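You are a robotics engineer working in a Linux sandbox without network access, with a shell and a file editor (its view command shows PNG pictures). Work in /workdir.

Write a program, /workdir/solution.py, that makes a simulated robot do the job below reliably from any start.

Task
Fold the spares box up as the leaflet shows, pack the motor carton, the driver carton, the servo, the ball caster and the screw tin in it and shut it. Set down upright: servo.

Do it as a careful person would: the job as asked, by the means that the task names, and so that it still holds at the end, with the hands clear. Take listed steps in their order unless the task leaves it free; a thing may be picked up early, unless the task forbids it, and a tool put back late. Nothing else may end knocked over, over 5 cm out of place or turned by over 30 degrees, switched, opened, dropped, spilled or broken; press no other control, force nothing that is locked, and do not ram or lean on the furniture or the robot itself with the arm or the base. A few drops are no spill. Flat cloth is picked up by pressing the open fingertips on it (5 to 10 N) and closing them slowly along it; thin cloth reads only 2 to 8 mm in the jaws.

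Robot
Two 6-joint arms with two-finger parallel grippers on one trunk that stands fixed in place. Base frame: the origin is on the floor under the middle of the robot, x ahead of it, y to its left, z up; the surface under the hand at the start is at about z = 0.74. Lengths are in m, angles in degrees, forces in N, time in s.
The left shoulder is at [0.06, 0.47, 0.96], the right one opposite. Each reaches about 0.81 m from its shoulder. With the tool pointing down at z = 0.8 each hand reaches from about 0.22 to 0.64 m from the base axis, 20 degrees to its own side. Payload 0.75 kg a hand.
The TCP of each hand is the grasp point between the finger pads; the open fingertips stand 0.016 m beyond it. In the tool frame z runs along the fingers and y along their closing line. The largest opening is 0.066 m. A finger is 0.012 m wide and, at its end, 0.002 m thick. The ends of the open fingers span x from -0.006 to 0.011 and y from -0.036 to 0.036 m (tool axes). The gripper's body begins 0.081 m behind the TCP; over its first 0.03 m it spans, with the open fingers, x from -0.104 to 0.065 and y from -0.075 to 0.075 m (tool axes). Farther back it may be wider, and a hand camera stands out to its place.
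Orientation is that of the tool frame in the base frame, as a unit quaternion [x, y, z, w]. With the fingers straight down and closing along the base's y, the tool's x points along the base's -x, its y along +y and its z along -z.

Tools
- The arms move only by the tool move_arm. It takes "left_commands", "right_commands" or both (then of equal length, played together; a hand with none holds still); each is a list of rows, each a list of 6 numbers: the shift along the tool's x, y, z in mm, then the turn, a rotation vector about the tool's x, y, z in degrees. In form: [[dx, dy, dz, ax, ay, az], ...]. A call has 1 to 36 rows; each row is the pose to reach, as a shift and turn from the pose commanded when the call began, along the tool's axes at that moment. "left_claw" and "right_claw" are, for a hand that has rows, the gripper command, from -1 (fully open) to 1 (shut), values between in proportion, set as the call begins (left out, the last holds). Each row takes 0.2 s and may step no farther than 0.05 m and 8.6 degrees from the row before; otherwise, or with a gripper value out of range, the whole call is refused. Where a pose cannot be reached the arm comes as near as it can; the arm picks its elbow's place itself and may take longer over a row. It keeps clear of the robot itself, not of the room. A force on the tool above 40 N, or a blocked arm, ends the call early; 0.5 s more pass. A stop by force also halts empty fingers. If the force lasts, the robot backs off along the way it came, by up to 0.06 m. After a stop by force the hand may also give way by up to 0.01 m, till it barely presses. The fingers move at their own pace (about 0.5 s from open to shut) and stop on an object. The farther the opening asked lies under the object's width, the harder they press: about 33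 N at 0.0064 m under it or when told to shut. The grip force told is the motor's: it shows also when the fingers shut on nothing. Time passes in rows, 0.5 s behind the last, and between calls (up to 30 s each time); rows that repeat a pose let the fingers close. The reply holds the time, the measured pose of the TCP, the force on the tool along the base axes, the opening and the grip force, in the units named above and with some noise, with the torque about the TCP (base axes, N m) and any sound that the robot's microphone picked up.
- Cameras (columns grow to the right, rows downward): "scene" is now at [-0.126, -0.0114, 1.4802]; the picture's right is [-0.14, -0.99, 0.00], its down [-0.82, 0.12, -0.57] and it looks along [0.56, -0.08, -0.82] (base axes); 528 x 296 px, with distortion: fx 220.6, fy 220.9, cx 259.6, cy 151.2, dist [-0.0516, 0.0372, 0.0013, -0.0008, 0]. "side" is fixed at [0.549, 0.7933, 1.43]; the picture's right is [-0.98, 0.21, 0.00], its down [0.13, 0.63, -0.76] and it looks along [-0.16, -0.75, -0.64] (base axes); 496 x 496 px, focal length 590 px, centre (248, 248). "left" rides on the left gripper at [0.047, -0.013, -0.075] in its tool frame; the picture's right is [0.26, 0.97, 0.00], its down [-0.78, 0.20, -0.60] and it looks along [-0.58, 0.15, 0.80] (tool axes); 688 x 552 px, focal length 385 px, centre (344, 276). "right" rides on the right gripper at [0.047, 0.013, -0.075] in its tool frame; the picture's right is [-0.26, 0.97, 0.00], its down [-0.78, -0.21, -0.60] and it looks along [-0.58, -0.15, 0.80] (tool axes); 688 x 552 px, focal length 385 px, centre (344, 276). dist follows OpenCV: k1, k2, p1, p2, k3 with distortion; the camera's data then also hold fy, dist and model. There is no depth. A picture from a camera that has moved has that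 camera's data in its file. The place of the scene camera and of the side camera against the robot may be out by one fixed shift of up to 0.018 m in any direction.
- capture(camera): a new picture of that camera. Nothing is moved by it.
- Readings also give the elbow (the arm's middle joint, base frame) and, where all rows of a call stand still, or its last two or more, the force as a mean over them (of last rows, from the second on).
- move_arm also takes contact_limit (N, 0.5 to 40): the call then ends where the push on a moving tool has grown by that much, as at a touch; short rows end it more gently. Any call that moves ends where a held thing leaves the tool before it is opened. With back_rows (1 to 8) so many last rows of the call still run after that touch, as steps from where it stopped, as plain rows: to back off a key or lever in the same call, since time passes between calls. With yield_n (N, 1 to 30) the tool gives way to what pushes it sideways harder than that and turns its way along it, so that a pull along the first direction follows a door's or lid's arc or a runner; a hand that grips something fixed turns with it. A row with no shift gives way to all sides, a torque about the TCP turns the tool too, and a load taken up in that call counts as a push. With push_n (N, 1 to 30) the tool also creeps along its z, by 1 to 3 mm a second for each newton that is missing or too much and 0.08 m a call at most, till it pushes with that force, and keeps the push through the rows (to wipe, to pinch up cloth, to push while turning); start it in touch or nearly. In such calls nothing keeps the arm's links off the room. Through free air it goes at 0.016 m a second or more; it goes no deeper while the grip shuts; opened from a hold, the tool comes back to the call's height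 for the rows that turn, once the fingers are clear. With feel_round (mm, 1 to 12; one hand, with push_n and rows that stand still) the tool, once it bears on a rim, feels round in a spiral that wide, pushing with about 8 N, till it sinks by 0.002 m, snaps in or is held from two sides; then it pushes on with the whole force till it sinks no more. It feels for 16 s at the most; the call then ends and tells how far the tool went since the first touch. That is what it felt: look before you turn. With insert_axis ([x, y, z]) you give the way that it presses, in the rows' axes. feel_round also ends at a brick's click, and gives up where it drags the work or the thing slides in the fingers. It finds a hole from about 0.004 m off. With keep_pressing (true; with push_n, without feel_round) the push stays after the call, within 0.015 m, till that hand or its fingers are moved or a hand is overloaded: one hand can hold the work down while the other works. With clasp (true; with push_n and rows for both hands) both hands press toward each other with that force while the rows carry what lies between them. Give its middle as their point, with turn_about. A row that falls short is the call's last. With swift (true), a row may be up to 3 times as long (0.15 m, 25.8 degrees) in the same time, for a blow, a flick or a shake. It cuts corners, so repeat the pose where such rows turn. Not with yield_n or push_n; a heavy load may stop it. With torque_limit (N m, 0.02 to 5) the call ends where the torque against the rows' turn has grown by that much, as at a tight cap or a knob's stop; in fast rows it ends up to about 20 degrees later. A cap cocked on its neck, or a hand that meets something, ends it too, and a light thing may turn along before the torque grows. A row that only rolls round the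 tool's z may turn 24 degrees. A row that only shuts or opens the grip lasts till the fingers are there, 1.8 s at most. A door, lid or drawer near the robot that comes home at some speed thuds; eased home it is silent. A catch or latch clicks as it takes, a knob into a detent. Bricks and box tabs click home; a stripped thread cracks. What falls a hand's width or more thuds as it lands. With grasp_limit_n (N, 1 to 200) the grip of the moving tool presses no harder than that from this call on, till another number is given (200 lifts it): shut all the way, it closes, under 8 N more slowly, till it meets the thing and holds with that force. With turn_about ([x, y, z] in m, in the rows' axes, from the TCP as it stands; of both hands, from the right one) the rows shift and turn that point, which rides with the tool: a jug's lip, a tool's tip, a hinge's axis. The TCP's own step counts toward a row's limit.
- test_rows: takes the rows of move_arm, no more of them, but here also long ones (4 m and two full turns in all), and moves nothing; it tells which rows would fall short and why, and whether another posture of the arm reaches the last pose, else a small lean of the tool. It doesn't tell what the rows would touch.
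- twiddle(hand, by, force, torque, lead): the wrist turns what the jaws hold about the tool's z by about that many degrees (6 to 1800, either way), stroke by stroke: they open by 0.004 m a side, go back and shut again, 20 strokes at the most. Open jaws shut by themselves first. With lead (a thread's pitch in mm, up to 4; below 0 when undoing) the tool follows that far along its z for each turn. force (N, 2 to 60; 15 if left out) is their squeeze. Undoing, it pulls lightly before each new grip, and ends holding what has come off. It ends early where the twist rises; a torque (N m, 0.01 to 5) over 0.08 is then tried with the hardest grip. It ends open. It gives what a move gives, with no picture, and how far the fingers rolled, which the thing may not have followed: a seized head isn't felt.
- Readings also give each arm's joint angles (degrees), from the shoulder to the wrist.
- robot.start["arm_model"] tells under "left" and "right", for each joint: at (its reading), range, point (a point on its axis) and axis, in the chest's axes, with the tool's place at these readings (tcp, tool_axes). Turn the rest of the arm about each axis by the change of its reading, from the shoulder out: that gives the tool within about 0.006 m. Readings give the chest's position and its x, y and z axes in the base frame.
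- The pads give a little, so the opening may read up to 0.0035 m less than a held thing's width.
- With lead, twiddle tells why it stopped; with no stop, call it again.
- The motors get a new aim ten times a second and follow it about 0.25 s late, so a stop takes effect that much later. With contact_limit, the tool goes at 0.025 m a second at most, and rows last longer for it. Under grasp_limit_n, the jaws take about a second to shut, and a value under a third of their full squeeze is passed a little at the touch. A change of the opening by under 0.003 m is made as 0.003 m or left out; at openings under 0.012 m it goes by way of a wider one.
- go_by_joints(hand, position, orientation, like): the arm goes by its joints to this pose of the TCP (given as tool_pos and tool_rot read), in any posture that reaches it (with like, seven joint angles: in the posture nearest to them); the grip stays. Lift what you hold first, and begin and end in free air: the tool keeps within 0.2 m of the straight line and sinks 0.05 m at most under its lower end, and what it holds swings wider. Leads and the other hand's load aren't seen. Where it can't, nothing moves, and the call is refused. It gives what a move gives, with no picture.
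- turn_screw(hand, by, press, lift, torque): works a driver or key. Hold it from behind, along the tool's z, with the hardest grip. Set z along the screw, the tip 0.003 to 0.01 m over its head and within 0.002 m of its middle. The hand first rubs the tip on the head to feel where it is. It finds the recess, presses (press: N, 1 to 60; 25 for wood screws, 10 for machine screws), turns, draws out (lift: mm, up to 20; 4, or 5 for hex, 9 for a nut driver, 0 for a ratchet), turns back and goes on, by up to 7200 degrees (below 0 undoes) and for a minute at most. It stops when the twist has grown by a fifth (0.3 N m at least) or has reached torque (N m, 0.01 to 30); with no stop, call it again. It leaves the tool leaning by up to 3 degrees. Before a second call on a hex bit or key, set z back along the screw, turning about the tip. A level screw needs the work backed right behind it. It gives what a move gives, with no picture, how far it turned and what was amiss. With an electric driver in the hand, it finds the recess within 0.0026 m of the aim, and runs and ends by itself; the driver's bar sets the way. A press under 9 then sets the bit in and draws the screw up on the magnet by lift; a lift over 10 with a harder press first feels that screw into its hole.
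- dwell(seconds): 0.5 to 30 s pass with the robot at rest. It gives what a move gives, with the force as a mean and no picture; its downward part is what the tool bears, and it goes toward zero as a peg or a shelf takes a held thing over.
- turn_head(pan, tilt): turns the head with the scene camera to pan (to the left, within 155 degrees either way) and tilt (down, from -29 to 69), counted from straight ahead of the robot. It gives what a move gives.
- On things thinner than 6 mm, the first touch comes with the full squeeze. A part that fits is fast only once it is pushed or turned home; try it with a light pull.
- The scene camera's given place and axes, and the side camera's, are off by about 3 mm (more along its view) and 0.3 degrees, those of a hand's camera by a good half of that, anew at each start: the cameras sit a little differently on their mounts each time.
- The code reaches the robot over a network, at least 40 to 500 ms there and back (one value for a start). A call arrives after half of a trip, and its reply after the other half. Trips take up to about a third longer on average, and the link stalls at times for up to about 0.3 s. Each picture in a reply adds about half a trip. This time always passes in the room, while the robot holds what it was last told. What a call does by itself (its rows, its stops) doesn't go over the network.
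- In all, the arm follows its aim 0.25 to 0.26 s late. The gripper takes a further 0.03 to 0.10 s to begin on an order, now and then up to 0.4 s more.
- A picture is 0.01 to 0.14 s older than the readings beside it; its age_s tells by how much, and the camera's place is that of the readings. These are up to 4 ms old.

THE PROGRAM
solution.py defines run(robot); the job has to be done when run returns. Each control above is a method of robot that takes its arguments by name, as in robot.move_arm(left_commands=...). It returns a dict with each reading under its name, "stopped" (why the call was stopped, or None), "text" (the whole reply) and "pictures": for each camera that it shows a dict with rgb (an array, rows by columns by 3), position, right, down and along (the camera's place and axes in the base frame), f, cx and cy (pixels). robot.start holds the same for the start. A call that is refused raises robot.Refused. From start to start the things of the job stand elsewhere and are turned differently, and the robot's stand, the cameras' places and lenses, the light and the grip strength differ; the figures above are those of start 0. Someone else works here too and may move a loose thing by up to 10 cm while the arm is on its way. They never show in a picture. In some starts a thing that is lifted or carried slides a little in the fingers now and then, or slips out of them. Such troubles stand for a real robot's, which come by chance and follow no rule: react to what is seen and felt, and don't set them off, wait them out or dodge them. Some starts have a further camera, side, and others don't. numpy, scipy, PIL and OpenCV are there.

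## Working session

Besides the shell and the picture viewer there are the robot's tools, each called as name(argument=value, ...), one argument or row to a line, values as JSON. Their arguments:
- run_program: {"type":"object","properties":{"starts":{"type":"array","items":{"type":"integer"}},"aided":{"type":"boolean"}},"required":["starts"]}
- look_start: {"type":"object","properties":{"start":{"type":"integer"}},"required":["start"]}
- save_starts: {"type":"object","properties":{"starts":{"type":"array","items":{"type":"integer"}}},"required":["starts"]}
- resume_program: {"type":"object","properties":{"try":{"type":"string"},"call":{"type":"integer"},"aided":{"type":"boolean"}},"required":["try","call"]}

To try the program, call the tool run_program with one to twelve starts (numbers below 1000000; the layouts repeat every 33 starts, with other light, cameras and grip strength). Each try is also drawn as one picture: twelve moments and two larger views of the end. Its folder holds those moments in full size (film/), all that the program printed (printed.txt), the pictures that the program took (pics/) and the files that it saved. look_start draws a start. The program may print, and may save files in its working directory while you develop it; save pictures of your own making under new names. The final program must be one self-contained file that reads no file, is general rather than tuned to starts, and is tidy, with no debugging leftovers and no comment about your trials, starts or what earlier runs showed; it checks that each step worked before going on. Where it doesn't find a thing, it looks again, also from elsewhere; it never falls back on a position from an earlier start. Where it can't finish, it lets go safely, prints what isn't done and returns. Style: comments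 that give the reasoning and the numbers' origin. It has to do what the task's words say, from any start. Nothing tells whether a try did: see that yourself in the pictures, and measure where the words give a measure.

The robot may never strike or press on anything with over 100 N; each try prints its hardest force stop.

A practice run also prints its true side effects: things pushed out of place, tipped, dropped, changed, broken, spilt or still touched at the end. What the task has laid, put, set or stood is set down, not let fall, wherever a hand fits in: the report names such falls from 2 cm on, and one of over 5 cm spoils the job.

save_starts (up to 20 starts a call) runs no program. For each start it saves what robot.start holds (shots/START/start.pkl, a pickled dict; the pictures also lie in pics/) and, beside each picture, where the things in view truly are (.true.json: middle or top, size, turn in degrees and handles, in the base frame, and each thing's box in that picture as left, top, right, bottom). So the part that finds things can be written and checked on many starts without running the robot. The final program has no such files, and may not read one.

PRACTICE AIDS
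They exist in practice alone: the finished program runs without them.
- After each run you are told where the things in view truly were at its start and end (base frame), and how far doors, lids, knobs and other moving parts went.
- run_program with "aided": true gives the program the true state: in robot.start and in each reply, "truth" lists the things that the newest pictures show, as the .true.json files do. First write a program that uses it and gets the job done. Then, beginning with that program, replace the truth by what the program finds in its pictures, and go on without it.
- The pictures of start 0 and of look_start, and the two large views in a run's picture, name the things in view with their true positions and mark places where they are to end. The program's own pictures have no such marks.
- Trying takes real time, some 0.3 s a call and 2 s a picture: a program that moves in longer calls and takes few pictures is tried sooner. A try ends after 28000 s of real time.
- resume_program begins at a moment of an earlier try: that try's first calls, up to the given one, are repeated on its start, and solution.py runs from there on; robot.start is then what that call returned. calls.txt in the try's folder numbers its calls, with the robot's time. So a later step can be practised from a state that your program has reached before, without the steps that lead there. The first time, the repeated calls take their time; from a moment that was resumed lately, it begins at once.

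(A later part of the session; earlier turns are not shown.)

```bash
cd /workdir; cat src/a_head.py src/b_arm.py
```

```text
import re
from collections import namedtuple
from functools import partial
from itertools import islice, product

import numpy as np
import cv2
from scipy.spatial.transform import Rotation as Rot

HANDS = ("left", "right")
TABLE = 0.74            # height of the table top, as the task gives it
UP = np.array([0.0, 0.0, 1.0])
DEG = np.pi / 180


class GiveUp(Exception):
    """A step could not be done, even after trying again."""


class Upset(Exception):
    """Something unexpected has happened: let go, look again and start the step anew."""


# ---------------------------------------------------------------- geometry

def unit(v):
    v = np.asarray(v, float)
    return v / np.linalg.norm(v, axis=-1, keepdims=True)


def turn(axis, angle):
    """Rotation matrix about a unit axis (Rodrigues), angle in radians."""
    x, y, z = axis
    k = np.array([[0, -z, y], [z, 0, -x], [-y, x, 0]])
    return np.eye(3) + np.sin(angle) * k + (1 - np.cos(angle)) * (k @ k)


def rotvec(R):
    return cv2.Rodrigues(np.ascontiguousarray(R[:3, :3]))[0][:, 0]


def pose(R=None, p=(0, 0, 0)):
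    T = np.eye(4)
    if R is not None:
        T[:3, :3] = R
    T[:3, 3] = p
    return T


def twist(x):
    """Pose from a shift and a rotation vector."""
    return pose(cv2.Rodrigues(np.array(x[3:6], float))[0], x[:3])


def inv(T):
    R = T[:3, :3].T
    return pose(R, -R @ T[:3, 3])


def apply(T, P):
    return np.asarray(P, float) @ T[:3, :3].T + T[:3, 3]


def shifted(T, d):
    return pose(T[:3, :3], T[:3, 3] + d)


def blend(A, B, s):
    R = A[:3, :3] @ cv2.Rodrigues(s * rotvec(A[:3, :3].T @ B[:3, :3]))[0]
    return pose(R, (1 - s) * A[:3, 3] + s * B[:3, 3])


def apart(A, B):
    """Distance and angle between two poses."""
    return np.linalg.norm(A[:3, 3] - B[:3, 3]), np.linalg.norm(rotvec(A[:3, :3].T @ B[:3, :3]))


def wrap(a):
    return (a + np.pi) % (2 * np.pi) - np.pi


def tool_axes(along, closing):
    """Tool orientation: fingers along `along`, closing line nearest to `closing`."""
    z = unit(along)
    y = unit(closing - z * np.dot(closing, z))
    return np.stack([np.cross(y, z), y, z], 1)


# ---------------------------------------------------------------- the arms

JOINTS = [0, 1, 3, 4, 5, 6]     # the third joint of the readings is a dummy
TIP = np.array([0.005, 0.0, 0.016])    # end of the shut fingers in the tool frame
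OPEN = 0.066
WRIST = 0.2             # from the TCP back to where the three wrist axes meet


class Arm:
    """Kinematics of one arm, the errors of its readings and the friction of its joints."""

    # Spread of the error terms before anything is seen: joint zeros (6), shift (3) and
    # tilt (2) of the base, sag of shoulder and elbow per N m (2), scale of the waist (1),
    # and the seat of the hand camera (6). They follow the task's "millimetres and degrees".
    SPREAD = np.r_[np.array([1.2, 1.5, 1.5, 3, 3, 3]) * DEG, [0.004] * 3, [0.5 * DEG] * 2,
                   [0.06 * DEG] * 2, 0.006, [0.0016] * 3, [0.2 * DEG] * 3]

    STIFF = np.array([120.0, 265, 227, 25, 60, 20])     # N m per radian of each joint

    def __init__(self, start, hand):
        self.hand = hand
        self.side = 1 if hand == "left" else -1
        model, chest = start["arm_model"][hand], np.array(start["chest position"])
        self.q0 = np.radians(model["at"])[JOINTS]
        self.points = np.array(model["point"])[JOINTS] + chest
        self.axes = unit(np.array(model["axis"])[JOINTS])
        self.limits = np.radians(model["range"])[JOINTS]
        self.home = pose(Rot.from_matrix(np.array(model["tool_axes"]).T).as_matrix(),
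                         model["tcp"] + chest)
        self.shoulder = self.points[1]
        self.mount = pose(Rot.from_euler("ZXZ", [-90 - 14.83 * self.side, 36.65, 180],
                                         degrees=True).as_matrix(),
                          (0.0474, -0.0126 * self.side, -0.0753))
        self.errors = np.zeros(len(self.SPREAD))
        self.q = self.q0.copy()
        self.command = self.home.copy()     # pose that the motors were last told
        self.goal = None                    # true pose last aimed at
        self.width = start[hand + "_width"]
        self.force = np.zeros(3)
        # Command less reading while a joint turns up or down; refined from every free move.
        self.lag_up = np.radians([0.18, -0.1, 0.12, 0.25, 0.3, 0.15])
        self.lag_down = np.radians([-0.22, -2.3, -0.8, -0.25, -0.4, -0.25])

    def chain(self, q):
        """Nominal tool pose, and each joint's point and axis."""
        R, t = np.eye(3), np.zeros(3)
        points, axes = np.empty((6, 3)), np.empty((6, 3))
        for j in range(6):
            p = self.points[j]
            points[j], axes[j] = R @ p + t, R @ self.axes[j]
            r = turn(self.axes[j], q[j] - self.q0[j])
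            t = t + R @ (p - r @ p)
            R = R @ r
        return pose(R, t) @ self.home, points, axes

    def weight(self, q):
        """Rough torque of the arm's own weight on shoulder and elbow (N m)."""
        _, points, _ = self.chain(q)
        radial = unit(points[4] - points[1] - UP * (points[4] - points[1])[2])
        r = (points - points[1]) @ radial
        elbow = 9.81 * (0.7 * (r[3] - r[2]) + 0.75 * (r[5] - r[2]))
        return np.array([elbow + 9.81 * 1.9 * r[2], elbow])

    def actual(self, q, errors=None):
        """True tool pose at the joint readings q."""
        e = self.errors if errors is None else errors
        bent = q + e[:6]
        bent[0] += e[13] * (q[0] - 0.9)
        bent[1:3] += e[11:13] * (self.weight(q) - (7.0, 3.0))
        base = twist(np.r_[0, 0, 0, e[9:11], 0])
        base[:3, 3] = e[6:9] + self.shoulder - base[:3, :3] @ self.shoulder
        return base @ self.chain(bent)[0]

    def camera(self, q, errors=None):
        e = self.errors if errors is None else errors
        return self.actual(q, e) @ self.mount @ twist(e[14:20])

    def nominal_joints(self, T, q, rounds=40):
        """Damped Newton steps to the joints at which the nominal tool is at T."""
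        q = q.copy()
        for _ in range(rounds):
            C, points, axes = self.chain(q)
            miss = np.r_[T[:3, 3] - C[:3, 3], 0.2 * rotvec(T[:3, :3] @ C[:3, :3].T)]
            if miss @ miss < 1e-9:
                break
            J = np.vstack([np.cross(axes, C[:3, 3] - points).T, 0.2 * axes.T])
            step = np.linalg.solve(J.T @ J + 2e-5 * np.eye(6), J.T @ miss)
            q = np.clip(q + step * min(1, 0.4 / max(abs(step).max(), 1e-9)), *self.limits.T)
        return q, np.linalg.norm(miss)

    def posture(self, T):
        """Joints for T with the elbow up and the wrist bent down, in closed form."""
        centre = T[:3, 3] - WRIST * T[:3, 2]
        q = np.r_[self.q0[0], 0.3, 1.1, 0, 0, 0]
        for _ in range(12):
            _, points, axes = self.chain(q)
            J = np.cross(axes[:3], points[4] - points[:3]).T
            step = np.linalg.solve(J.T @ J + 1e-4 * np.eye(3), J.T @ (centre - points[4]))
            q[:3] = np.clip(q[:3] + np.clip(step, -0.5, 0.5), *self.limits[:3].T)
        C, _, axes = self.chain(q)
        F = np.stack([axes[3], axes[4], np.cross(axes[3], axes[4])], 1)
        q[3:] = Rot.from_matrix(F.T @ T[:3, :3] @ C[:3, :3].T @ F).as_euler("XYX")
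        q[5] *= np.sign(axes[3] @ axes[5])
        return np.clip(q, *self.limits.T)

    def solve(self, T, q=None):
        """Joint readings at which the tool truly is at T, and the miss left over."""
        q = self.q if q is None else q
        for _ in range(6):
            aim = T @ inv(self.actual(q)) @ self.chain(q)[0]
            last, (q, miss) = q, self.nominal_joints(aim, q)
            if abs(q - last).max() < 0.004:
                break
        return q, miss

    def read(self, reply):
        """The pose reading is finer than the joint readings, so it is used to refine them."""
        h = self.hand
        T = pose(Rot.from_quat(reply[h + "_tool_rot"]).as_matrix(), reply[h + "_tool_pos"])
        q = np.radians(reply[h + "_joint angles"])[JOINTS]
        C, points, axes = self.chain(q)
        w = np.array([1 / 1e-4] * 3 + [1 / 1e-3] * 3)
        J = np.vstack([np.cross(axes, C[:3, 3] - points).T, axes.T]) * w[:, None]
        miss = np.r_[T[:3, 3] - C[:3, 3], rotvec(T[:3, :3] @ C[:3, :3].T)] * w
        self.q = q + np.linalg.solve(J.T @ J + np.eye(6) / 1e-3 ** 2, J.T @ miss)
        self.width = reply[h + "_width"]
        self.force = np.array(reply.get(h + "_mean force", reply[h + "_contact_force"]), float)

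    @property
    def now(self):
        return self.actual(self.q)

    def lags(self, q):
        """Lag when turning up and down; the shoulder's grows with the weight on it."""
        scale = np.ones(6)
        scale[1] = 0.45 + 0.55 * self.weight(q)[0] / 7.0
        return self.lag_up * scale, self.lag_down * scale, scale

    def commands(self, poses, hold, relax, push=None, firm=True):
        """Motor poses that lead the tool through the true poses in spite of friction.

        A joint starts to turn only when its command leads it by the lag, so the lag is
        added in the direction in which each joint has to go. With `relax` the command
        then returns to the middle of that band, where the joints do not creep.
        """
        q = at = self.q
        lead = np.zeros(6)
        moved = np.zeros(6)
        out = []
        for T in poses:
            q, miss = self.solve(T, q)
            if miss > 0.004:
                raise Upset(f"the {self.hand} arm cannot reach {T[:3, 3].round(3)}")
            step = q - at
            go = abs(step) > 0.04 * DEG
            moved = np.where(go, np.where(np.sign(step) == lead, moved, 0) + abs(step), moved)
            lead = np.where(go, np.sign(step), lead)
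            at = np.where(go, q, at)
            up, down, _ = self.lags(q)
            bend = np.zeros(6)
            if push is not None:
                C, points, axes = self.chain(q)
                bend = np.cross(axes, apply(C, TIP) - points) @ push / self.STIFF
                if firm:
                    lead[1] = np.sign(bend[1])
            out.append(self.chain(q + bend + (up + down) / 2 + lead * (up - down) / 2)[0])
        self.aim = (q, lead, moved)
        out += [out[-1]] * hold
        if relax:
            out.append(self.chain(q + (up + down) / 2)[0])
        return out

    def learn(self):
        """Refine the lags from where a move through free air has ended."""
        q, lead, moved = self.aim
        miss = np.clip((q - self.q) / self.lags(q)[2], -0.6 * DEG, 0.6 * DEG)
        gain = np.where(moved > 1.0 * DEG, 0.25, 0.0)
        self.lag_up += gain * miss * (lead > 0)
        self.lag_down += gain * miss * (lead < 0)
        self.lag_down = np.minimum(self.lag_down, self.lag_up)


def line(A, poses, step, angle=7 * DEG):
    """Poses from A through `poses`, no more than `step` apart."""
    out = []
    for B in poses:
        d, a = apart(A, B)
        n = int(max(d / step, a / angle) - 1e-6) + 1
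        out += [blend(A, B, (i + 1) / n) for i in range(n)]
        A = B
    return out


class Body:
    """Moves the two arms in terms of true poses."""

    def __init__(self, robot):
        self.robot = robot
        self.arms = {h: Arm(robot.start, h) for h in HANDS}
        self.load = None        # the loose thing that is being carried
        self.clicks = 0
        self.take(robot.start)

    def take(self, reply):
        self.reply = reply
        self.clicks += sum(t.count("click") for t in reply["text"].splitlines() if t.startswith("heard"))
        for arm in self.arms.values():
            arm.read(reply)
        return reply

    def send(self, commands, claws=None, **extra):
        """Play motor poses; the shorter list waits at its end. False if a touch ended them."""
        todo = [{h: c[min(i, len(c) - 1)] for h, c in commands.items()}
                for i in range(max(map(len, commands.values())))]
        while todo:
            rows, last = [], {h: self.arms[h].command for h in commands}
            for nxt in todo:
                # A row may step 0.05 m and 8.6 degrees; longer steps are split.
                gaps = [apart(last[h], nxt[h]) for h in nxt]
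                k = int(max(max(d / 0.048, a / (8.3 * DEG)) for d, a in gaps)) + 1
                rows += [{h: blend(last[h], nxt[h], (j + 1) / k) for h in nxt} for j in range(k)]
                last = nxt
            rows, todo, call = rows[:36], rows[36:], dict(extra)
            for h in commands:
                origin = inv(self.arms[h].command)
                steps = [origin @ row[h] for row in rows]
                call[h + "_commands"] = [np.r_[E[:3, 3] * 1000, rotvec(E) / DEG].tolist() for E in steps]
                self.arms[h].command = rows[-1][h]
                if claws and h in claws:
                    call[h + "_claw"] = float(np.clip(1 - 2 * claws[h] / OPEN, -1, 1))
            why = self.take(self.robot.move_arm(**call))["stopped"]
            if why:
                for arm in self.arms.values():
                    arm.command = arm.chain(arm.q)[0]
                row = re.search(r"stopped in row (\d+)", self.reply["text"])
                # Card that slides between the pads is reported as lost; the move goes on.
                if "held thing" in why and row and not self.load:
                    todo = rows[int(row[1]) - 1:] + todo
                elif "contact_limit" in extra and "held thing" not in why:
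                    return False
                else:
                    raise Upset(why)
        return True

    def follow(self, paths, step=0.03, claws=None, hold=1, relax=True, free=False, push={}, onward=False, firm=True, **extra):
        """Lead each hand through its true poses. `free` says that nothing is touched."""
        commands = {}
        for h, poses in paths.items():
            arm = self.arms[h]
            commands[h] = arm.commands(line(arm.goal if onward else arm.now, poses, step), hold, relax and h not in push, push.get(h), firm)
            arm.goal = poses[-1]
        done = self.send(commands, claws, **extra)
        if done and free:
            for h in paths:
                self.arms[h].learn()
        return done

    def press(self, hand, poses, push=(0, 0, 0), most=20, claws=None, **extra):
        """Go from pose to pose against a spring, finding the force it takes from the arm's give."""
        arm, push = self.arms[hand], np.array(push, float)
        for T in poses:
            if not self.follow({hand: [T]}, step=0.008, onward=True, push={hand: push}, hold=0, claws=claws, firm=False, **extra):
                break
            C, points, axes = arm.chain(arm.q)
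            J = np.cross(axes, apply(C, TIP) - points)
            push = push + 0.6 * np.linalg.solve(J.T / arm.STIFF @ J, apply(T, TIP) - apply(arm.now, TIP))
            push *= min(1, most / max(np.linalg.norm(push), 1e-6))
            self.note("  press %s %s" % (push.round(), (1000 * (apply(arm.now, TIP) - apply(T, TIP))).round()), hand)
        return push

    def settle(self, hand, T, within=0.001, tries=3):
        """Repeat the aim until the readings put the fingertips within reach of it."""
        arm = self.arms[hand]
        for _ in range(tries):
            if np.linalg.norm(apply(arm.now, TIP) - apply(T, TIP)) < within:
                return True
            self.follow({hand: [T]})
        return False

    def jump(self, hand, T):
        """Go by the joints through free air; this also fixes what the motors are told."""
        arm = self.arms[hand]
        self.swing(hand, arm.solve(T, arm.posture(T))[0])
        arm.goal = T

    def swing(self, hand, q, depth=3):
        arm = self.arms[hand]
        up, down, _ = arm.lags(q)
        C = arm.chain(q + (up + down) / 2)[0]
        try:
            self.take(self.robot.go_by_joints(hand=hand, position=C[:3, 3].tolist(),
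                                              orientation=Rot.from_matrix(C[:3, :3]).as_quat().tolist(),
                                              like=np.insert(np.degrees(q), 2, 0).tolist()))
        except self.robot.Refused as refusal:
            # A wide swing is refused; its halves stay nearer to their straight lines.
            if not depth:
                raise Upset(f"the {hand} arm finds no way") from refusal
            self.swing(hand, (arm.q + q) / 2, depth - 1)
            return self.swing(hand, q, depth - 1)
        arm.command = C

    def grip(self, hand, width, rows=3, **extra):
        self.send({hand: [self.arms[hand].command] * rows}, {hand: width}, **extra)
```

```bash
cd /workdir; cat src/c_box.py src/d_see.py
```

```text
# ---------------------------------------------------------------- the blank

# Box frame, in mm: origin under the middle of the floor, u across towards the side wall
# that is far from the robot, v towards the lid, z up. Sizes were measured on the blank.
CARD = 3.0
U, V, Z = np.eye(3)
NEAR, FAR, FRONT, REAR = -1, 1, -1, 1


def mirrored(half):
    return half + [(-u, v) for u, v in reversed(half)]


def blank():
    """Each panel's parent, a point of its crease, its way out from there and its outline."""
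    panels = {
        "floor": (None, (0, 0), V, mirrored([(91.5, -76.5), (91.5, 76.5)])),
        "front": ("floor", (0, -76.5), -V, mirrored([(94.3, -121.5), (94.3, -76.5)])),
        "rim": ("front", (0, -121.5), -V, mirrored([(89.9, -128.5), (90, -121.5)])),
        "inner": ("rim", (0, -128.5), -V, mirrored([(33, -171.7), (35, -175), (67, -175), (69, -171.7),
                                                    (87.3, -171.7), (89.9, -128.5)])),
        "back": ("floor", (0, 76.5), V, mirrored([(92.5, 76.5), (92.5, 121.7)])),
        "lid": ("back", (0, 121.7), V, mirrored([(88.2, 121.7), (88.2, 265)])),
        "flap": ("lid", (0, 265), V, mirrored([(82.7, 265), (70.7, 302)])),
    }
    for s in (NEAR, FAR):
        def flip(points):
            return [(s * u, v) for u, v in points[::s]]
        panels["side", s] = ("floor", (91.5 * s, 0), s * U,
                             flip([(91.5, -74.3), (137.5, -74.3), (137.5, 74.3), (91.5, 74.3)]))
        panels["ear", s, FRONT] = (("side", s), (115 * s, -73.5), -V, flip(
            [(95.7, -132.3), (125.5, -132.3), (136, -112.3), (136, -73.5), (95.7, -73.5)]))
        panels["ear", s, REAR] = (("side", s), (115 * s, 73.5), V, flip(
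            [(95.2, 73.5), (135.7, 73.5), (135.7, 106), (125.7, 126.2), (95.2, 126.2)]))
        panels["wing", s] = ("lid", (87 * s, 200), s * U, flip(
            [(87, 128), (95, 129.8), (103, 135), (110, 143), (117, 154), (124.7, 167.5),
             (124.7, 243.8), (87, 258.5)]))
    return panels


PANELS = blank()
CREASES = list(PANELS)[1:]


def fold(angles):
    """Where each panel of the flat blank goes (4 x 4, mm) at these crease angles (degrees)."""
    frames = {"floor": np.eye(4)}
    for name in CREASES:
        parent, point, out, _ = PANELS[name]
        R = turn(np.cross(out, Z), angles.get(name, 0) * DEG)
        p = np.r_[point, CARD / 2]
        frames[name] = frames[parent] @ pose(R, p - R @ p)
    return frames


# ---------------------------------------------------------------- seeing the card

class View:
    """One picture and the true pose of its camera. Colours are in units of the table's."""

    def __init__(self, picture, camera, spread=(0.001, 0.15 * DEG)):
        self.camera = camera
        self.spread = np.repeat(spread, 3)      # how far that pose may be out
        self.focal = np.array([picture["f"], picture.get("fy", picture["f"])])
        self.centre = np.array([picture["cx"], picture["cy"]]) - 0.5
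        self.dist = picture.get("dist", [0] * 5)
        rgb = cv2.GaussianBlur(picture["rgb"].astype(np.float32), (0, 0), 0.7) + 5
        # Whatever the light, log(red / blue) is 0.45 to 0.75 on the table and 0.45 less on card.
        tint = np.log(rgb[..., 0] / rgb[..., 2])
        wood = (abs(tint - 0.6) < 0.25) & (rgb[..., 1] > 55)
        self.rgb = rgb / (np.median(rgb[wood], 0) if wood.any() else np.float32([125, 95, 70]))
        self.shape = tint.shape

    def project(self, P, camera=None):
        Q = apply(inv(self.camera if camera is None else camera), P)
        x, y = np.moveaxis(np.clip(Q[..., :2] / np.maximum(Q[..., 2:], 0.01), -8, 8), -1, 0)
        k1, k2, p1, p2, k3 = self.dist
        r = np.minimum(x * x + y * y, 2.5)      # the polynomial only holds inside the picture
        g = 1 + r * (k1 + r * (k2 + r * k3))
        return np.stack([x * g + 2 * p1 * x * y + p2 * (r + 2 * x * x),
                         y * g + 2 * p2 * x * y + p1 * (r + 2 * y * y)], -1) * self.focal + self.centre

    def colours(self, pixels):
        """Colours at these pixels; black outside the picture."""
        return cv2.remap(self.rgb, pixels.astype(np.float32), None, cv2.INTER_LINEAR,
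                         borderValue=(0.01,) * 3)

    def cover(self, polygons, camera=None):
        mask = np.zeros(self.shape, np.uint8)
        for P in polygons:
            cv2.fillPoly(mask, [np.round(self.project(P, camera) * 8).astype(np.int32)], 1, shift=3)
        return mask


def is_wood(c):
    return (abs(np.log(c[..., 2] / c[..., 0])) < 0.17) & (c[..., 1] > 0.4)


def is_card(c):
    return (abs(np.log(c[..., 2] / c[..., 0]) - 0.47) < 0.22) & (c[..., 1] > 0.85)


def faces(box, angles):
    """Both faces of every panel as polygons in the base frame."""
    frames = fold(angles)
    return [apply(box, apply(frames[name], [(u, v, z) for u, v in PANELS[name][3]]) / 1000)
            for name in PANELS for z in (0, CARD)]


def edge_points(step=4):
    """Points along every panel's outline: its panel, place, way along and way out."""
    rows = []
    for k, (_, _, _, outline) in enumerate(PANELS.values()):
        A = np.array(outline, float)
        B = np.roll(A, -1, 0)
        sense = np.sign(np.sum(A[:, 0] * B[:, 1] - A[:, 1] * B[:, 0]))
        for a, b in zip(A, B):
            length = np.linalg.norm(b - a)
            if length > 6:
                t = (b - a) / length
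                rows += [[k, *(a + t * s), 0, *t, 0, sense * t[1], -sense * t[0], 0]
                         for s in np.linspace(2.5, length - 2.5, max(2, int(length / step)))]
    rows = np.array(rows)
    return rows[:, 0].astype(int), rows[:, 1:4], rows[:, 4:7], rows[:, 7:]


EDGES = edge_points()


def placed(box, angles, panel, P):
    """Points of the flat blank (mm), each on the panel of that number, in the base frame."""
    F = np.array(list(fold(angles).values()))[panel]
    return apply(box, (np.einsum("nij,nj->ni", F[:, :3, :3], P) + F[:, :3, 3]) / 1000)


def skyline(view, box, angles):
    """The edge points that stand against the background: panel, point, pixel and normal."""
    panel, P, along, out = EDGES
    low, high, ahead, beyond = (placed(box, angles, panel, P + d) for d in (0, CARD * Z, along, out))
    inside = np.sum((high - low) * (view.camera[:3, 3] - low), 1, keepdims=True) > 0    # which face shows
    low, high, ahead, beyond = map(view.project, (low, high, ahead, beyond))
    t = ahead - low
    normal = t[:, ::-1] * (1, -1) / (np.linalg.norm(t, axis=1, keepdims=True) + 1e-9)
    normal *= np.sign(np.sum(normal * (beyond - low), 1, keepdims=True))
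    # The cut edge is mostly brown, so the white ends close to the face that shows.
    hidden = inside == (np.sum(normal * (high - low), 1, keepdims=True) > 0)
    height = 0.5 + np.where(inside, 1, -1) * np.where(hidden, 0.35, 0.12)
    pixel = low + height * (high - low)
    mask = view.cover(faces(box, angles))
    keep = np.all((pixel > 6) & (pixel < np.array(view.shape[::-1]) - 7), 1)
    for d in (2.5, 5):
        col, row = np.round(np.where(keep[:, None], pixel + d * normal, 0)).astype(int).T
        keep &= mask[row, col] == 0
    return panel[keep], (P + height * CARD * Z)[keep], pixel[keep], normal[keep]


def find_edges(view, pixel, normal, reach):
    """How far along each normal (pixels) card gives way to table; NaN where it does not."""
    s = np.arange(-np.ceil(reach.max()) - 3, np.ceil(reach.max()) + 3.1, 0.5)
    c = view.colours(pixel[:, None] + normal[:, None] * s[:, None])
    # Blue less red is zero on the table, in shadow too, and mixes linearly across an edge.
    pale = c[..., 2] - c[..., 0]
    drop = (pale[:, 4:-8] - pale[:, 8:-4]) * (is_card(c[:, :-12]) & is_wood(c[:, 12:]))
    s = s[6:-6]
    best = np.argmax(drop * (abs(s) <= reach[:, None]) / (1 + (s / reach[:, None]) ** 2), 1)
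    near = np.clip(best[:, None] + np.arange(-3, 4), 0, len(s) - 1)
    rows = np.arange(len(best))[:, None]
    slope = np.maximum(pale[:, 4:-8] - pale[:, 8:-4], 0)[rows, near] ** 2
    offset = np.sum(slope * s[near], 1) / (slope.sum(1) + 1e-9) + 0.23   # the shaded cut eats into the white
    return np.where((drop[rows[:, 0], best] > 0.08) & (abs(s[best]) <= reach), offset, np.nan)


def fit(views, box, angles, spread, loose):
    """Move the box, its `loose` creases and the cameras till the outline lies on the card's edges.

    `spread` (m, radians) and `loose` (degrees for each crease) say how far these may be out.
    Returns the box, the angles, the share of the seen edges that fit, and the covariance.
    """
    names, cameras = list(loose), [v.camera for v in views]
    scale = np.concatenate([[spread[0], spread[0], spread[1]], list(loose.values()),
                            *(v.spread for v in views)])

    def unpack(x):
        y = x * scale
        bent = {**angles, **{n: angles[n] + d for n, d in zip(names, y[3:])}}
        return (box @ twist([y[0], y[1], 0, 0, 0, y[2]]), bent,
                [c @ twist(t) for c, t in zip(cameras, y[3 + len(names):].reshape(-1, 6))])

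    x, n = np.zeros(len(scale)), len(scale)
    for doubt in (2.5, 1.5, 0.9, 0.5, 0.25, 0.12, 0.06, 0.03, 0):
        B, A, C = unpack(x)
        nudged = [unpack(x + 0.01 * e) for e in np.eye(n)]
        rows, misses, widths = [np.zeros((0, n))], [[]], [[]]
        for k, view in enumerate(views):
            view.camera = C[k]
            panel, P, pixel, normal = skyline(view, B, A)
            if len(P):
                J = np.stack([np.sum((view.project(placed(b, a, panel, P), c[k]) - pixel) * normal, 1)
                              for b, a, c in nudged], 1) / 0.01
                reach = np.clip(doubt * np.linalg.norm(J, axis=1), 3, 50)
                miss = find_edges(view, pixel, normal, reach)
                seen = np.isfinite(miss)
                rows.append(J[seen]), misses.append(miss[seen]), widths.append(reach[seen] / 4)
        J, miss, width = np.vstack(rows), np.concatenate(misses), np.concatenate(widths)
        step = np.zeros(n)
        for _ in range(4):
            # Cauchy weights; neighbouring points err alike, so each counts as if 2 pixels sure.
            w = 1 / (1 + ((miss - J @ step) / width) ** 2) / np.maximum(2, width) ** 2
            H = J.T @ (J * w[:, None]) + np.eye(n)
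            step = np.linalg.solve(H, J.T @ (w * miss) - x)
        x += step
    B, A, C = unpack(x)
    for view, camera in zip(views, C):
        view.camera = camera
    return B, A, int(np.sum(abs(miss - J @ step) < 1.2)), np.linalg.inv(H) * np.outer(scale, scale)


CELL = 0.004            # the table as a grid: rows run along x, columns along y
GRID = np.stack(np.meshgrid(np.arange(0.05, 0.85, CELL), np.arange(-0.55, 0.75, CELL), [TABLE],
                            indexing="ij"), -1)[:, :, 0]


def cells(P):
    return (np.asarray(P)[..., 1::-1] - GRID[0, 0, 1::-1]) / CELL


def cast(P, eye):
    """Where the rays from the eye through these points meet the table."""
    return eye + (P - eye) * (eye[2] - TABLE) / np.maximum(eye[2] - P[..., 2:], 0.02)


def grid_cover(polygons):
    mask = np.zeros(GRID.shape[:2], np.uint8)
    for P in polygons:
        cv2.fillPoly(mask, [np.round(cells(P) * 8).astype(np.int32)], 1, shift=3)
    return mask


def search(view, box, angles, reach, turns, brown=1):
    """Slide the box's shape over the table to where it is card within and table round about."""
    c = view.colours(view.project(GRID))
    wood, card = np.float32(is_wood(c)), np.float32(is_card(c) * brown)
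    n, found = int(reach / CELL), []
    wood, card = (np.pad(a, n) for a in (wood, card))
    for a in turns:
        B = box @ pose(turn(UP, a * DEG))
        shape = grid_cover([cast(P, view.camera[:3, 3]) for P in faces(B, angles)])
        ring = cv2.dilate(shape, np.ones((7, 7))) - shape
        band = shape - cv2.erode(shape, np.ones((7, 7)))
        score = (cv2.matchTemplate(wood, np.float32(ring) - shape, cv2.TM_CCORR)
                 + cv2.matchTemplate(card, np.float32(band) - 0.7 * np.float32(ring), cv2.TM_CCORR))
        i, j = np.unravel_index(score.argmax(), score.shape)
        found.append((score.max() / (ring.sum() + band.sum()), shifted(B, np.r_[i - n, j - n, 0] * CELL)))
    return max(found, key=lambda f: f[0])
```

```bash
cd /workdir; cat src/e_watch.py
```

```text
# ---------------------------------------------------------------- knowing where things are

# Views for the calibration: place on the blank, distance, lean back and aside, roll. They
# were picked by covariance analysis to leave about 0.6 mm at the fingertips during the work.
POSTURES = ((0, 0.3, 10, 0, 50), (0.04, 0.35, 10, -25, 100), (0.08, 0.3, 60, -25, 100),
            (0, 0.35, 45, -45, -50), (0.08, 0.35, 10, -45, 0), (0, 0.25, 60, 0, -150),
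            (0.08, 0.3, 10, 25, -100), (0, 0.3, -10, 25, -50), (0.08, 0.3, -10, 45, 50),
            (0.08, 0.25, 10, 45, 150), (0.08, 0.35, 30, 25, 50))
ITEM_HEIGHT = 0.032      # of the tallest loose thing, which may stand anywhere
FLAT = dict.fromkeys(CREASES, 0.0)
# Corners of the gripper's slide and of its two cameras (tool frame), from the hand's pictures.
HULL = np.array([(x, y, z) for xs, ys, zs in (((-35, 0, 35), range(-78, 79, 26), (-112, -75)),
                                              ((-120, -88, -55), (-22, 0, 22), (-150, -95)),
                                              ((65,), (-28, 28), (-100, -78)))
                 for x in xs for y in ys for z in zs]) / 1000


PLATFORM = np.where(GRID[..., 0] < 0.19, 0.1, 0)      # the robot's own, beside the table


def hand_points(T, width=OPEN):
    """Points on the hand's outside. The fingers widen by 0.026 m over their 0.076 m."""
    fingers = [(x + k * flare, side * (width / 2 + y * (0.002 + k * 0.026)), 0.016 - k * 0.076)
               for side in (-1, 1) for k in (0, 0.15, 0.3, 0.5, 0.75, 1)
               for x, flare in ((0, -0.034), (0.01, 0.018)) for y in (0, 1)]
    return apply(T, np.vstack([fingers, HULL]))


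def lookup(grid, P):
    col, row = np.round(cells(P)).astype(int).T
    return grid[np.clip(row, 0, grid.shape[0] - 1), np.clip(col, 0, grid.shape[1] - 1)]


def stated(picture):
    axes = np.stack([picture[k] for k in ("right", "down", "along")], 1)
    return pose(Rot.from_matrix(axes).as_matrix(), picture["position"])


def on_table(x, y, degrees):
    return pose(turn(UP, degrees * DEG), (x, y, TABLE))


class Watcher(Body):
    """Calibrates the arms on the flat blank, then keeps track of the box and its creases."""

    def __init__(self, robot):
        super().__init__(robot)
        self.head_error = np.zeros(6)
        self.box, self.angles = on_table(0.42, 0.12, 0), dict(FLAT)
        # Heights over the table. Till it is seen, the leaflet is taken to be as near as can be.
        self.ground = np.maximum(np.clip(2 * (GRID[..., 0] - 0.53), 0, 0.3), PLATFORM)

    def picture(self, name):
        return self.robot.capture(camera=name)["pictures"][name]

    def view(self, name):
        if name == "scene":
            picture = self.picture(name)
            self.head = stated(picture)
            return View(picture, self.head @ twist(self.head_error), (0.0005, 0.02 * DEG))
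        # Shut fingers would hide much; the wrist settles while they open.
        self.grip(name, OPEN, grasp_limit_n=200)
        arm = self.arms[name]
        view = View(self.picture(name), arm.camera(arm.q))
        fingers = hand_points(arm.now, arm.width)[:-len(HULL)].reshape(2, -1, 3)
        for finger in fingers:
            outline = cv2.convexHull(view.project(finger).round().astype(np.int32))
            cv2.fillConvexPoly(view.rgb, outline, (0.01,) * 3)
        return view

    def reaches(self, hand, T, bent=14):
        """Whether T is well within reach, with the wrist `bent` enough to turn every way."""
        arm = self.arms[hand]
        q, miss = arm.solve(T, arm.posture(T))
        spare = np.ptp(arm.limits, axis=1) / 2 - abs(q - arm.limits.mean(1))
        return miss < 0.001 and q[4] >= bent * DEG and np.all(spare > np.radians([4, 2, 10, 4, 4, 4]))

    def heights(self, least=ITEM_HEIGHT):
        """How high things stand over each cell, with 0.016 m to spare round the box."""
        card = np.zeros(self.ground.shape, np.float32)
        for P in faces(self.box, self.angles):
            card = np.maximum(card, grid_cover([P]) * np.float32(P[:, 2].max() - TABLE))
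        return np.maximum(np.maximum(self.ground, least), cv2.dilate(card, np.ones((9, 9))))

    def room(self, T, heights, width=OPEN):
        P = hand_points(T, width)
        return np.min(P[:, 2] - TABLE - lookup(heights, P))

    def travel(self, hand, T, depth=2):
        """Go by the joints; where that would swing the hand into something, by a point above."""
        arm, heights = self.arms[hand], self.heights()
        way = [arm.actual(q) for q in np.linspace(arm.q, arm.solve(T, arm.posture(T))[0], 13)]
        room = [self.room(W, heights) for W in way]
        worst = int(np.argmin(room))
        if depth and room[worst] < min(0.03, room[0] - 0.004, room[-1] - 0.004):
            inward = unit((arm.shoulder - way[worst][:3, 3]) * (1, 1, 0))
            for k in np.arange(0.04, 0.2, 0.02):
                via = shifted(way[worst], k * (UP + 0.5 * inward))
                if self.room(via, heights) > 0.05 and self.reaches(hand, via, 0):
                    self.travel(hand, via, depth - 1)
                    return self.travel(hand, T, depth - 1)
        self.jump(hand, T)

    def viewpoint(self, hand, target, distance, back=0, aside=0, roll=0):
        """Tool pose from which the hand's camera sees the target, clear of the fingers.

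        The hand leans `back` towards its shoulder and `aside`, and further back if it must.
        """
        arm = self.arms[hand]
        out, heights = unit((target - arm.shoulder) * (1, 1, 0)), self.heights()
        across = np.cross(UP, out)
        for more, farther in sorted(product(range(0, 48, 8), (0, 0.04, 0.08)), key=lambda c: c[0] + 200 * c[1]):
            along = np.tan(min(back + more, 65) * DEG) * out + np.tan(aside * DEG) * across - UP
            R = tool_axes(along, across) @ turn(Z, roll * DEG)
            sight = (distance + farther) * unit([-0.42, 0.11 * arm.side, 0.9])
            T = pose(R, target - R @ (arm.mount[:3, 3] + sight))
            if self.room(T, heights) > 0.035 and self.reaches(hand, T, 0):
                return T

    def above(self, T, way=UP, least=0.0):
        """The pose moved that way till the hand is clear of everything."""
        heights = self.heights()
        for k in np.arange(least, 0.2, 0.01):
            if self.room(shifted(T, k * way), heights) > 0.02:
                break
        return shifted(T, k * way)

    def rise(self, hand):
        T = self.above(self.arms[hand].now)
        if apart(T, self.arms[hand].now)[0] > 0.005:
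            self.follow({hand: [T]}, hold=0, relax=False)

    def away(self, hand):
        """Take the arm out of the other's way and out of the head camera's view of the work."""
        side = self.arms[hand].side
        T = pose(tool_axes([0.1, 0, -1], V), [0.33, 0.5 * side, 1.02])
        if apart(T, self.arms[hand].now)[0] > 0.03:
            self.rise(hand)
            self.travel(hand, T)

    def find_blank(self):
        for pan, tilt in ((5, 55), (20, 50), (-10, 60)):
            self.take(self.robot.turn_head(pan=pan, tilt=tilt))
            view = self.view("scene")
            score, box = search(view, on_table(0.42, 0.12, 0), FLAT, 0.3, range(-60, 61, 3))
            if score > 0.55:
                self.box = fit([view], box, FLAT, (0.006, 2 * DEG), {})[0]
                return view
        raise GiveUp("the flat blank is not to be seen")

    def sighting(self, name, view):
        """The camera's pose against the flat blank, and the matrix that weighs its error."""
        view.spread = np.repeat([0.012, 2.5 * DEG], 3)
        _, _, count, cov = fit([view], self.box, FLAT, (1e-6, 1e-6), {})
        if count < 70:
            return []
        weight = np.linalg.inv(np.linalg.cholesky(cov[3:, 3:] / 4 + np.diag(np.repeat([2e-4, 4e-4], 3) ** 2)))
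        return [(name, self.head if name == "scene" else self.arms[name].q, inv(self.box) @ view.camera, weight)]

    def adjust(self, sightings, box):
        """The errors of arms and head, and the blank's place, that explain all sightings."""
        spread = np.r_[Arm.SPREAD, Arm.SPREAD, [0.009] * 3, [0.3 * DEG] * 3, 0.03, 0.03, 0.1]
        own = {"left": np.arange(20), "right": np.arange(20, 40), "scene": np.arange(40, 46)}

        def place(e):
            return box @ twist([*e[46:48], 0, 0, 0, e[48]])

        def miss(x, name, reading, seen, weight):
            e = x * spread
            camera = reading @ twist(e[own[name]]) if name == "scene" else self.arms[name].camera(reading, e[own[name]])
            E = inv(place(e) @ seen) @ camera
            return weight @ np.r_[E[:3, 3], rotvec(E)]

        x, nudge = np.zeros(len(spread)), 1e-4 * np.eye(len(spread))
        for k in range(5):
            misses = np.array([miss(x, *s) for s in sightings])
            H, g = np.eye(len(x)), x.copy()
            for s, r in zip(sightings, misses):
                J = np.zeros((6, len(x)))
                for i in (*own[s[0]], 46, 47, 48):
                    J[:, i] = (miss(x + nudge[i], *s) - r) / 1e-4
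                w = 1 if k < 2 else 1 / (1 + r @ r / 36)    # once it is near, outliers count less
                H, g = H + w * J.T @ J, g + w * J.T @ r
            x -= np.linalg.solve(H, g)
        e = x * spread
        self.box, self.head_error = place(e), e[own["scene"]]
        for hand in HANDS:
            self.arms[hand].errors = e[own[hand]]
        return misses

    def calibrate(self):
        """Show the flat blank to each hand's camera in postures as varied as the work's."""
        for hand in HANDS:
            self.grip(hand, OPEN)
            self.away(hand)
        for _ in range(3):
            first = self.find_blank()
            box, sightings = self.box, self.sighting("scene", first)
            for hand in HANDS:
                arm = self.arms[hand]
                for k, (v, distance, back, aside, roll) in enumerate(POSTURES):
                    target = apply(self.box, [0, 0.02 + v * arm.side, 0])
                    T = self.viewpoint(hand, target, distance, back, aside * arm.side, roll * arm.side)
                    if T is None:
                        continue
                    self.travel(hand, T)
                    view = self.view(hand)
                    reach = 0.08 if k == 0 else 0.024
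                    found = search(view, self.box, FLAT, reach, np.linspace(-125, 125, 11) * reach)[1]
                    view.camera = self.box @ inv(found) @ view.camera
                    sightings += self.sighting(hand, view)
                    if k % 3 == 0:
                        misses = self.adjust(sightings, box)
                self.away(hand)
            misses = self.adjust(sightings, box)
            self.report(sightings, misses)
            before = self.box
            view = self.find_blank()
            names = [s[0] for s, m in zip(sightings, misses) if np.linalg.norm(m) < 8]
            # If someone has shifted the blank meanwhile, the sightings do not belong together.
            if apart(before, self.box)[0] < 0.003 and min(map(names.count, HANDS)) >= 5:
                return self.survey(view, first=True)
        raise GiveUp("the hands' cameras do not agree about the blank")

    def hidden(self, view):
        """The cells of the table that the box hides in this view."""
        return grid_cover([cast(P, view.camera[:3, 3]) for P in faces(self.box, self.angles)])

    def survey(self, view, first=False):
        """Map what is bare of the brown table and of the grey bench to its right."""
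        c, x = view.colours(view.project(GRID)), GRID[..., 0]
        blank = cv2.dilate(self.hidden(view), np.ones((5, 5))) > 0
        wood = (is_wood(c) & (c[..., 1] > 0.7) | blank) & (x > 0.24)
        seam = int(np.argmax(wood[(x[:, 0] > 0.27) & (x[:, 0] < 0.78)].mean(0) > 0.4))
        grey = np.median(c[(x[:, 0] > 0.27) & (x[:, 0] < 0.78), max(seam - 10, 0):max(seam - 2, 1)], (0, 1))
        bench = np.all(abs(np.log(c / grey)) < 0.14, -1)
        bench[:, seam:] = False
        self.seam, self.plain = GRID[0, seam, 1], wood | bench
        self.plain[:, seam - 2:seam + 2] = self.plain[:, seam - 3, None] & self.plain[:, seam + 2, None]
        if first:
            # The leaflets face the robot and lean back by 29 degrees, so they rise with the distance.
            tall = cv2.morphologyEx(np.uint8(~self.plain & (x > 0.5)), cv2.MORPH_OPEN, np.ones((25, 25)))
            foot = np.float32(np.where(tall.any(0), x[tall.argmax(0), 0], 9))[None]
            foot[foot > cv2.erode(foot, np.ones((1, 25))) + 0.014] = 9     # slanting edges are only perspective
            rise = np.clip(1.9 * (x + 0.008 - cv2.erode(foot, np.ones((1, 3)))), 0, 0.3)
            self.ground = np.maximum(rise, PLATFORM)
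            # Only where the table is known to be brown does white mean card.
            self.brown = cv2.erode(cv2.morphologyEx(np.uint8(wood), cv2.MORPH_CLOSE, np.ones((21, 21))),
                                   np.ones((3, 3))) * (rise == 0)
            self.last_seen = c

    def evidence(self, view):
        """For each pixel, +1 for card before the brown table and -1 for the bare table."""
        rims = cv2.findContours(np.uint8(self.brown), cv2.RETR_EXTERNAL, cv2.CHAIN_APPROX_NONE)[0]
        known = view.cover([GRID[r[:, 0, 1], r[:, 0, 0]] for r in rims])
        tint = np.log(view.rgb[..., 2] / view.rgb[..., 0])      # 0.32 where they mix half and half
        valid = (tint > -0.17) & (tint < 0.75) & (view.rgb[..., 1] > np.interp(tint, [0.1, 0.3], [0.4, 0.85]))
        return np.clip((tint - 0.32) / 0.15, -1, known) * valid

    def look(self, ranges={}, far=False, close=True):
        """Measure the box, and the creases that may lie anywhere in their `ranges`.

        The head's camera looks across the box and the left hand's along it. The `far` side
        wall rises along both lines of sight, unless the hand goes right over it.
        """
        views = []
        if close:
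            self.rise("left")
            target = apply(self.box, [0.05 * far, 0.03, 0.02])
            self.travel("left", self.viewpoint("left", target, 0.42, 12, -10, 40 + 30 * far))
            views.append(self.view("left"))
        views.append(self.view("scene"))
        box, angles = self.track(views, ranges)
        shape = self.evidence(views[-1])[views[-1].cover(faces(box, angles)) > 0]
        if np.mean(shape < -0.5) > 0.15 or np.mean(shape > 0.5) < 0.15:
            raise Upset("the box does not look as it should")
        self.box, self.angles = box, angles
        self.last_seen = views[-1].colours(views[-1].project(GRID))

    def track(self, views, ranges):
        signs, cameras = [self.evidence(v) for v in views], [v.camera for v in views]

        def agreement(box, angles):
            shape = faces(box, angles)
            covered = sum(np.sum(e * v.cover(shape)) for e, v in zip(signs, views))
            # Where the pictures cannot tell, the expected angle wins.
            return covered - 3 * sum(abs(angles[n] - self.angles[n]) for n in ranges)

        def fitted(box, angles, doubt):
            for view, camera in zip(views, cameras):
                view.camera = camera
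            loose = {n: doubt if n in ranges else 0.7 for n in CREASES if n in ranges or abs(angles[n]) > 3}
            return fit(views, box, angles, (0.005, 1.5 * DEG), loose)[:2]

        def refine(box):
            # Most of the outline does not depend on the doubtful creases, so the box comes first.
            box, angles = fitted(box, self.angles, 10)
            # The lid rides on the back wall, so these two are also tried together.
            for names in [("back", "lid")] * ("lid" in ranges) + [(n,) for n in ranges] * 2:
                tried = [[np.clip(angles[n], *ranges[n]), *np.arange(*ranges[n], 4.0 * len(names))] for n in names]
                angles = max([{**angles, **dict(zip(names, a))} for a in product(*tried)],
                             key=lambda a: agreement(box, a))
            found = fitted(box, angles, 3)
            return agreement(*found), found

        score, best = refine(self.box)
        slid = search(views[-1], self.box, best[1], 0.14, range(-36, 37, 3), self.brown)[1]
        gap, turned = apart(slid, best[0])
        if gap > 0.008 or turned > 3 * DEG:
            best = max((score, best), refine(slid), key=lambda found: found[0])[1]
        # A crease that was bent right over comes to rest more repeatably than it can be seen.
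        angles = {n: best[1][n] if n in ranges and (a < 60 or abs(best[1][n] - a) > 10) else a
                  for n, a in self.angles.items()}
        return fitted(best[0], angles, 0.7)[0], angles

    def check_box(self):
        """If table shows where the last look had card, someone has shifted the box."""
        view = self.view("scene")
        bare = is_card(self.last_seen) & is_wood(view.colours(view.project(GRID))) & (self.hidden(view) > 0)
        self.note("bare %d" % bare.sum()) if bare.sum() > 15 else None
        if bare.sum() > 40:
            raise Upset("the box has been moved")
```

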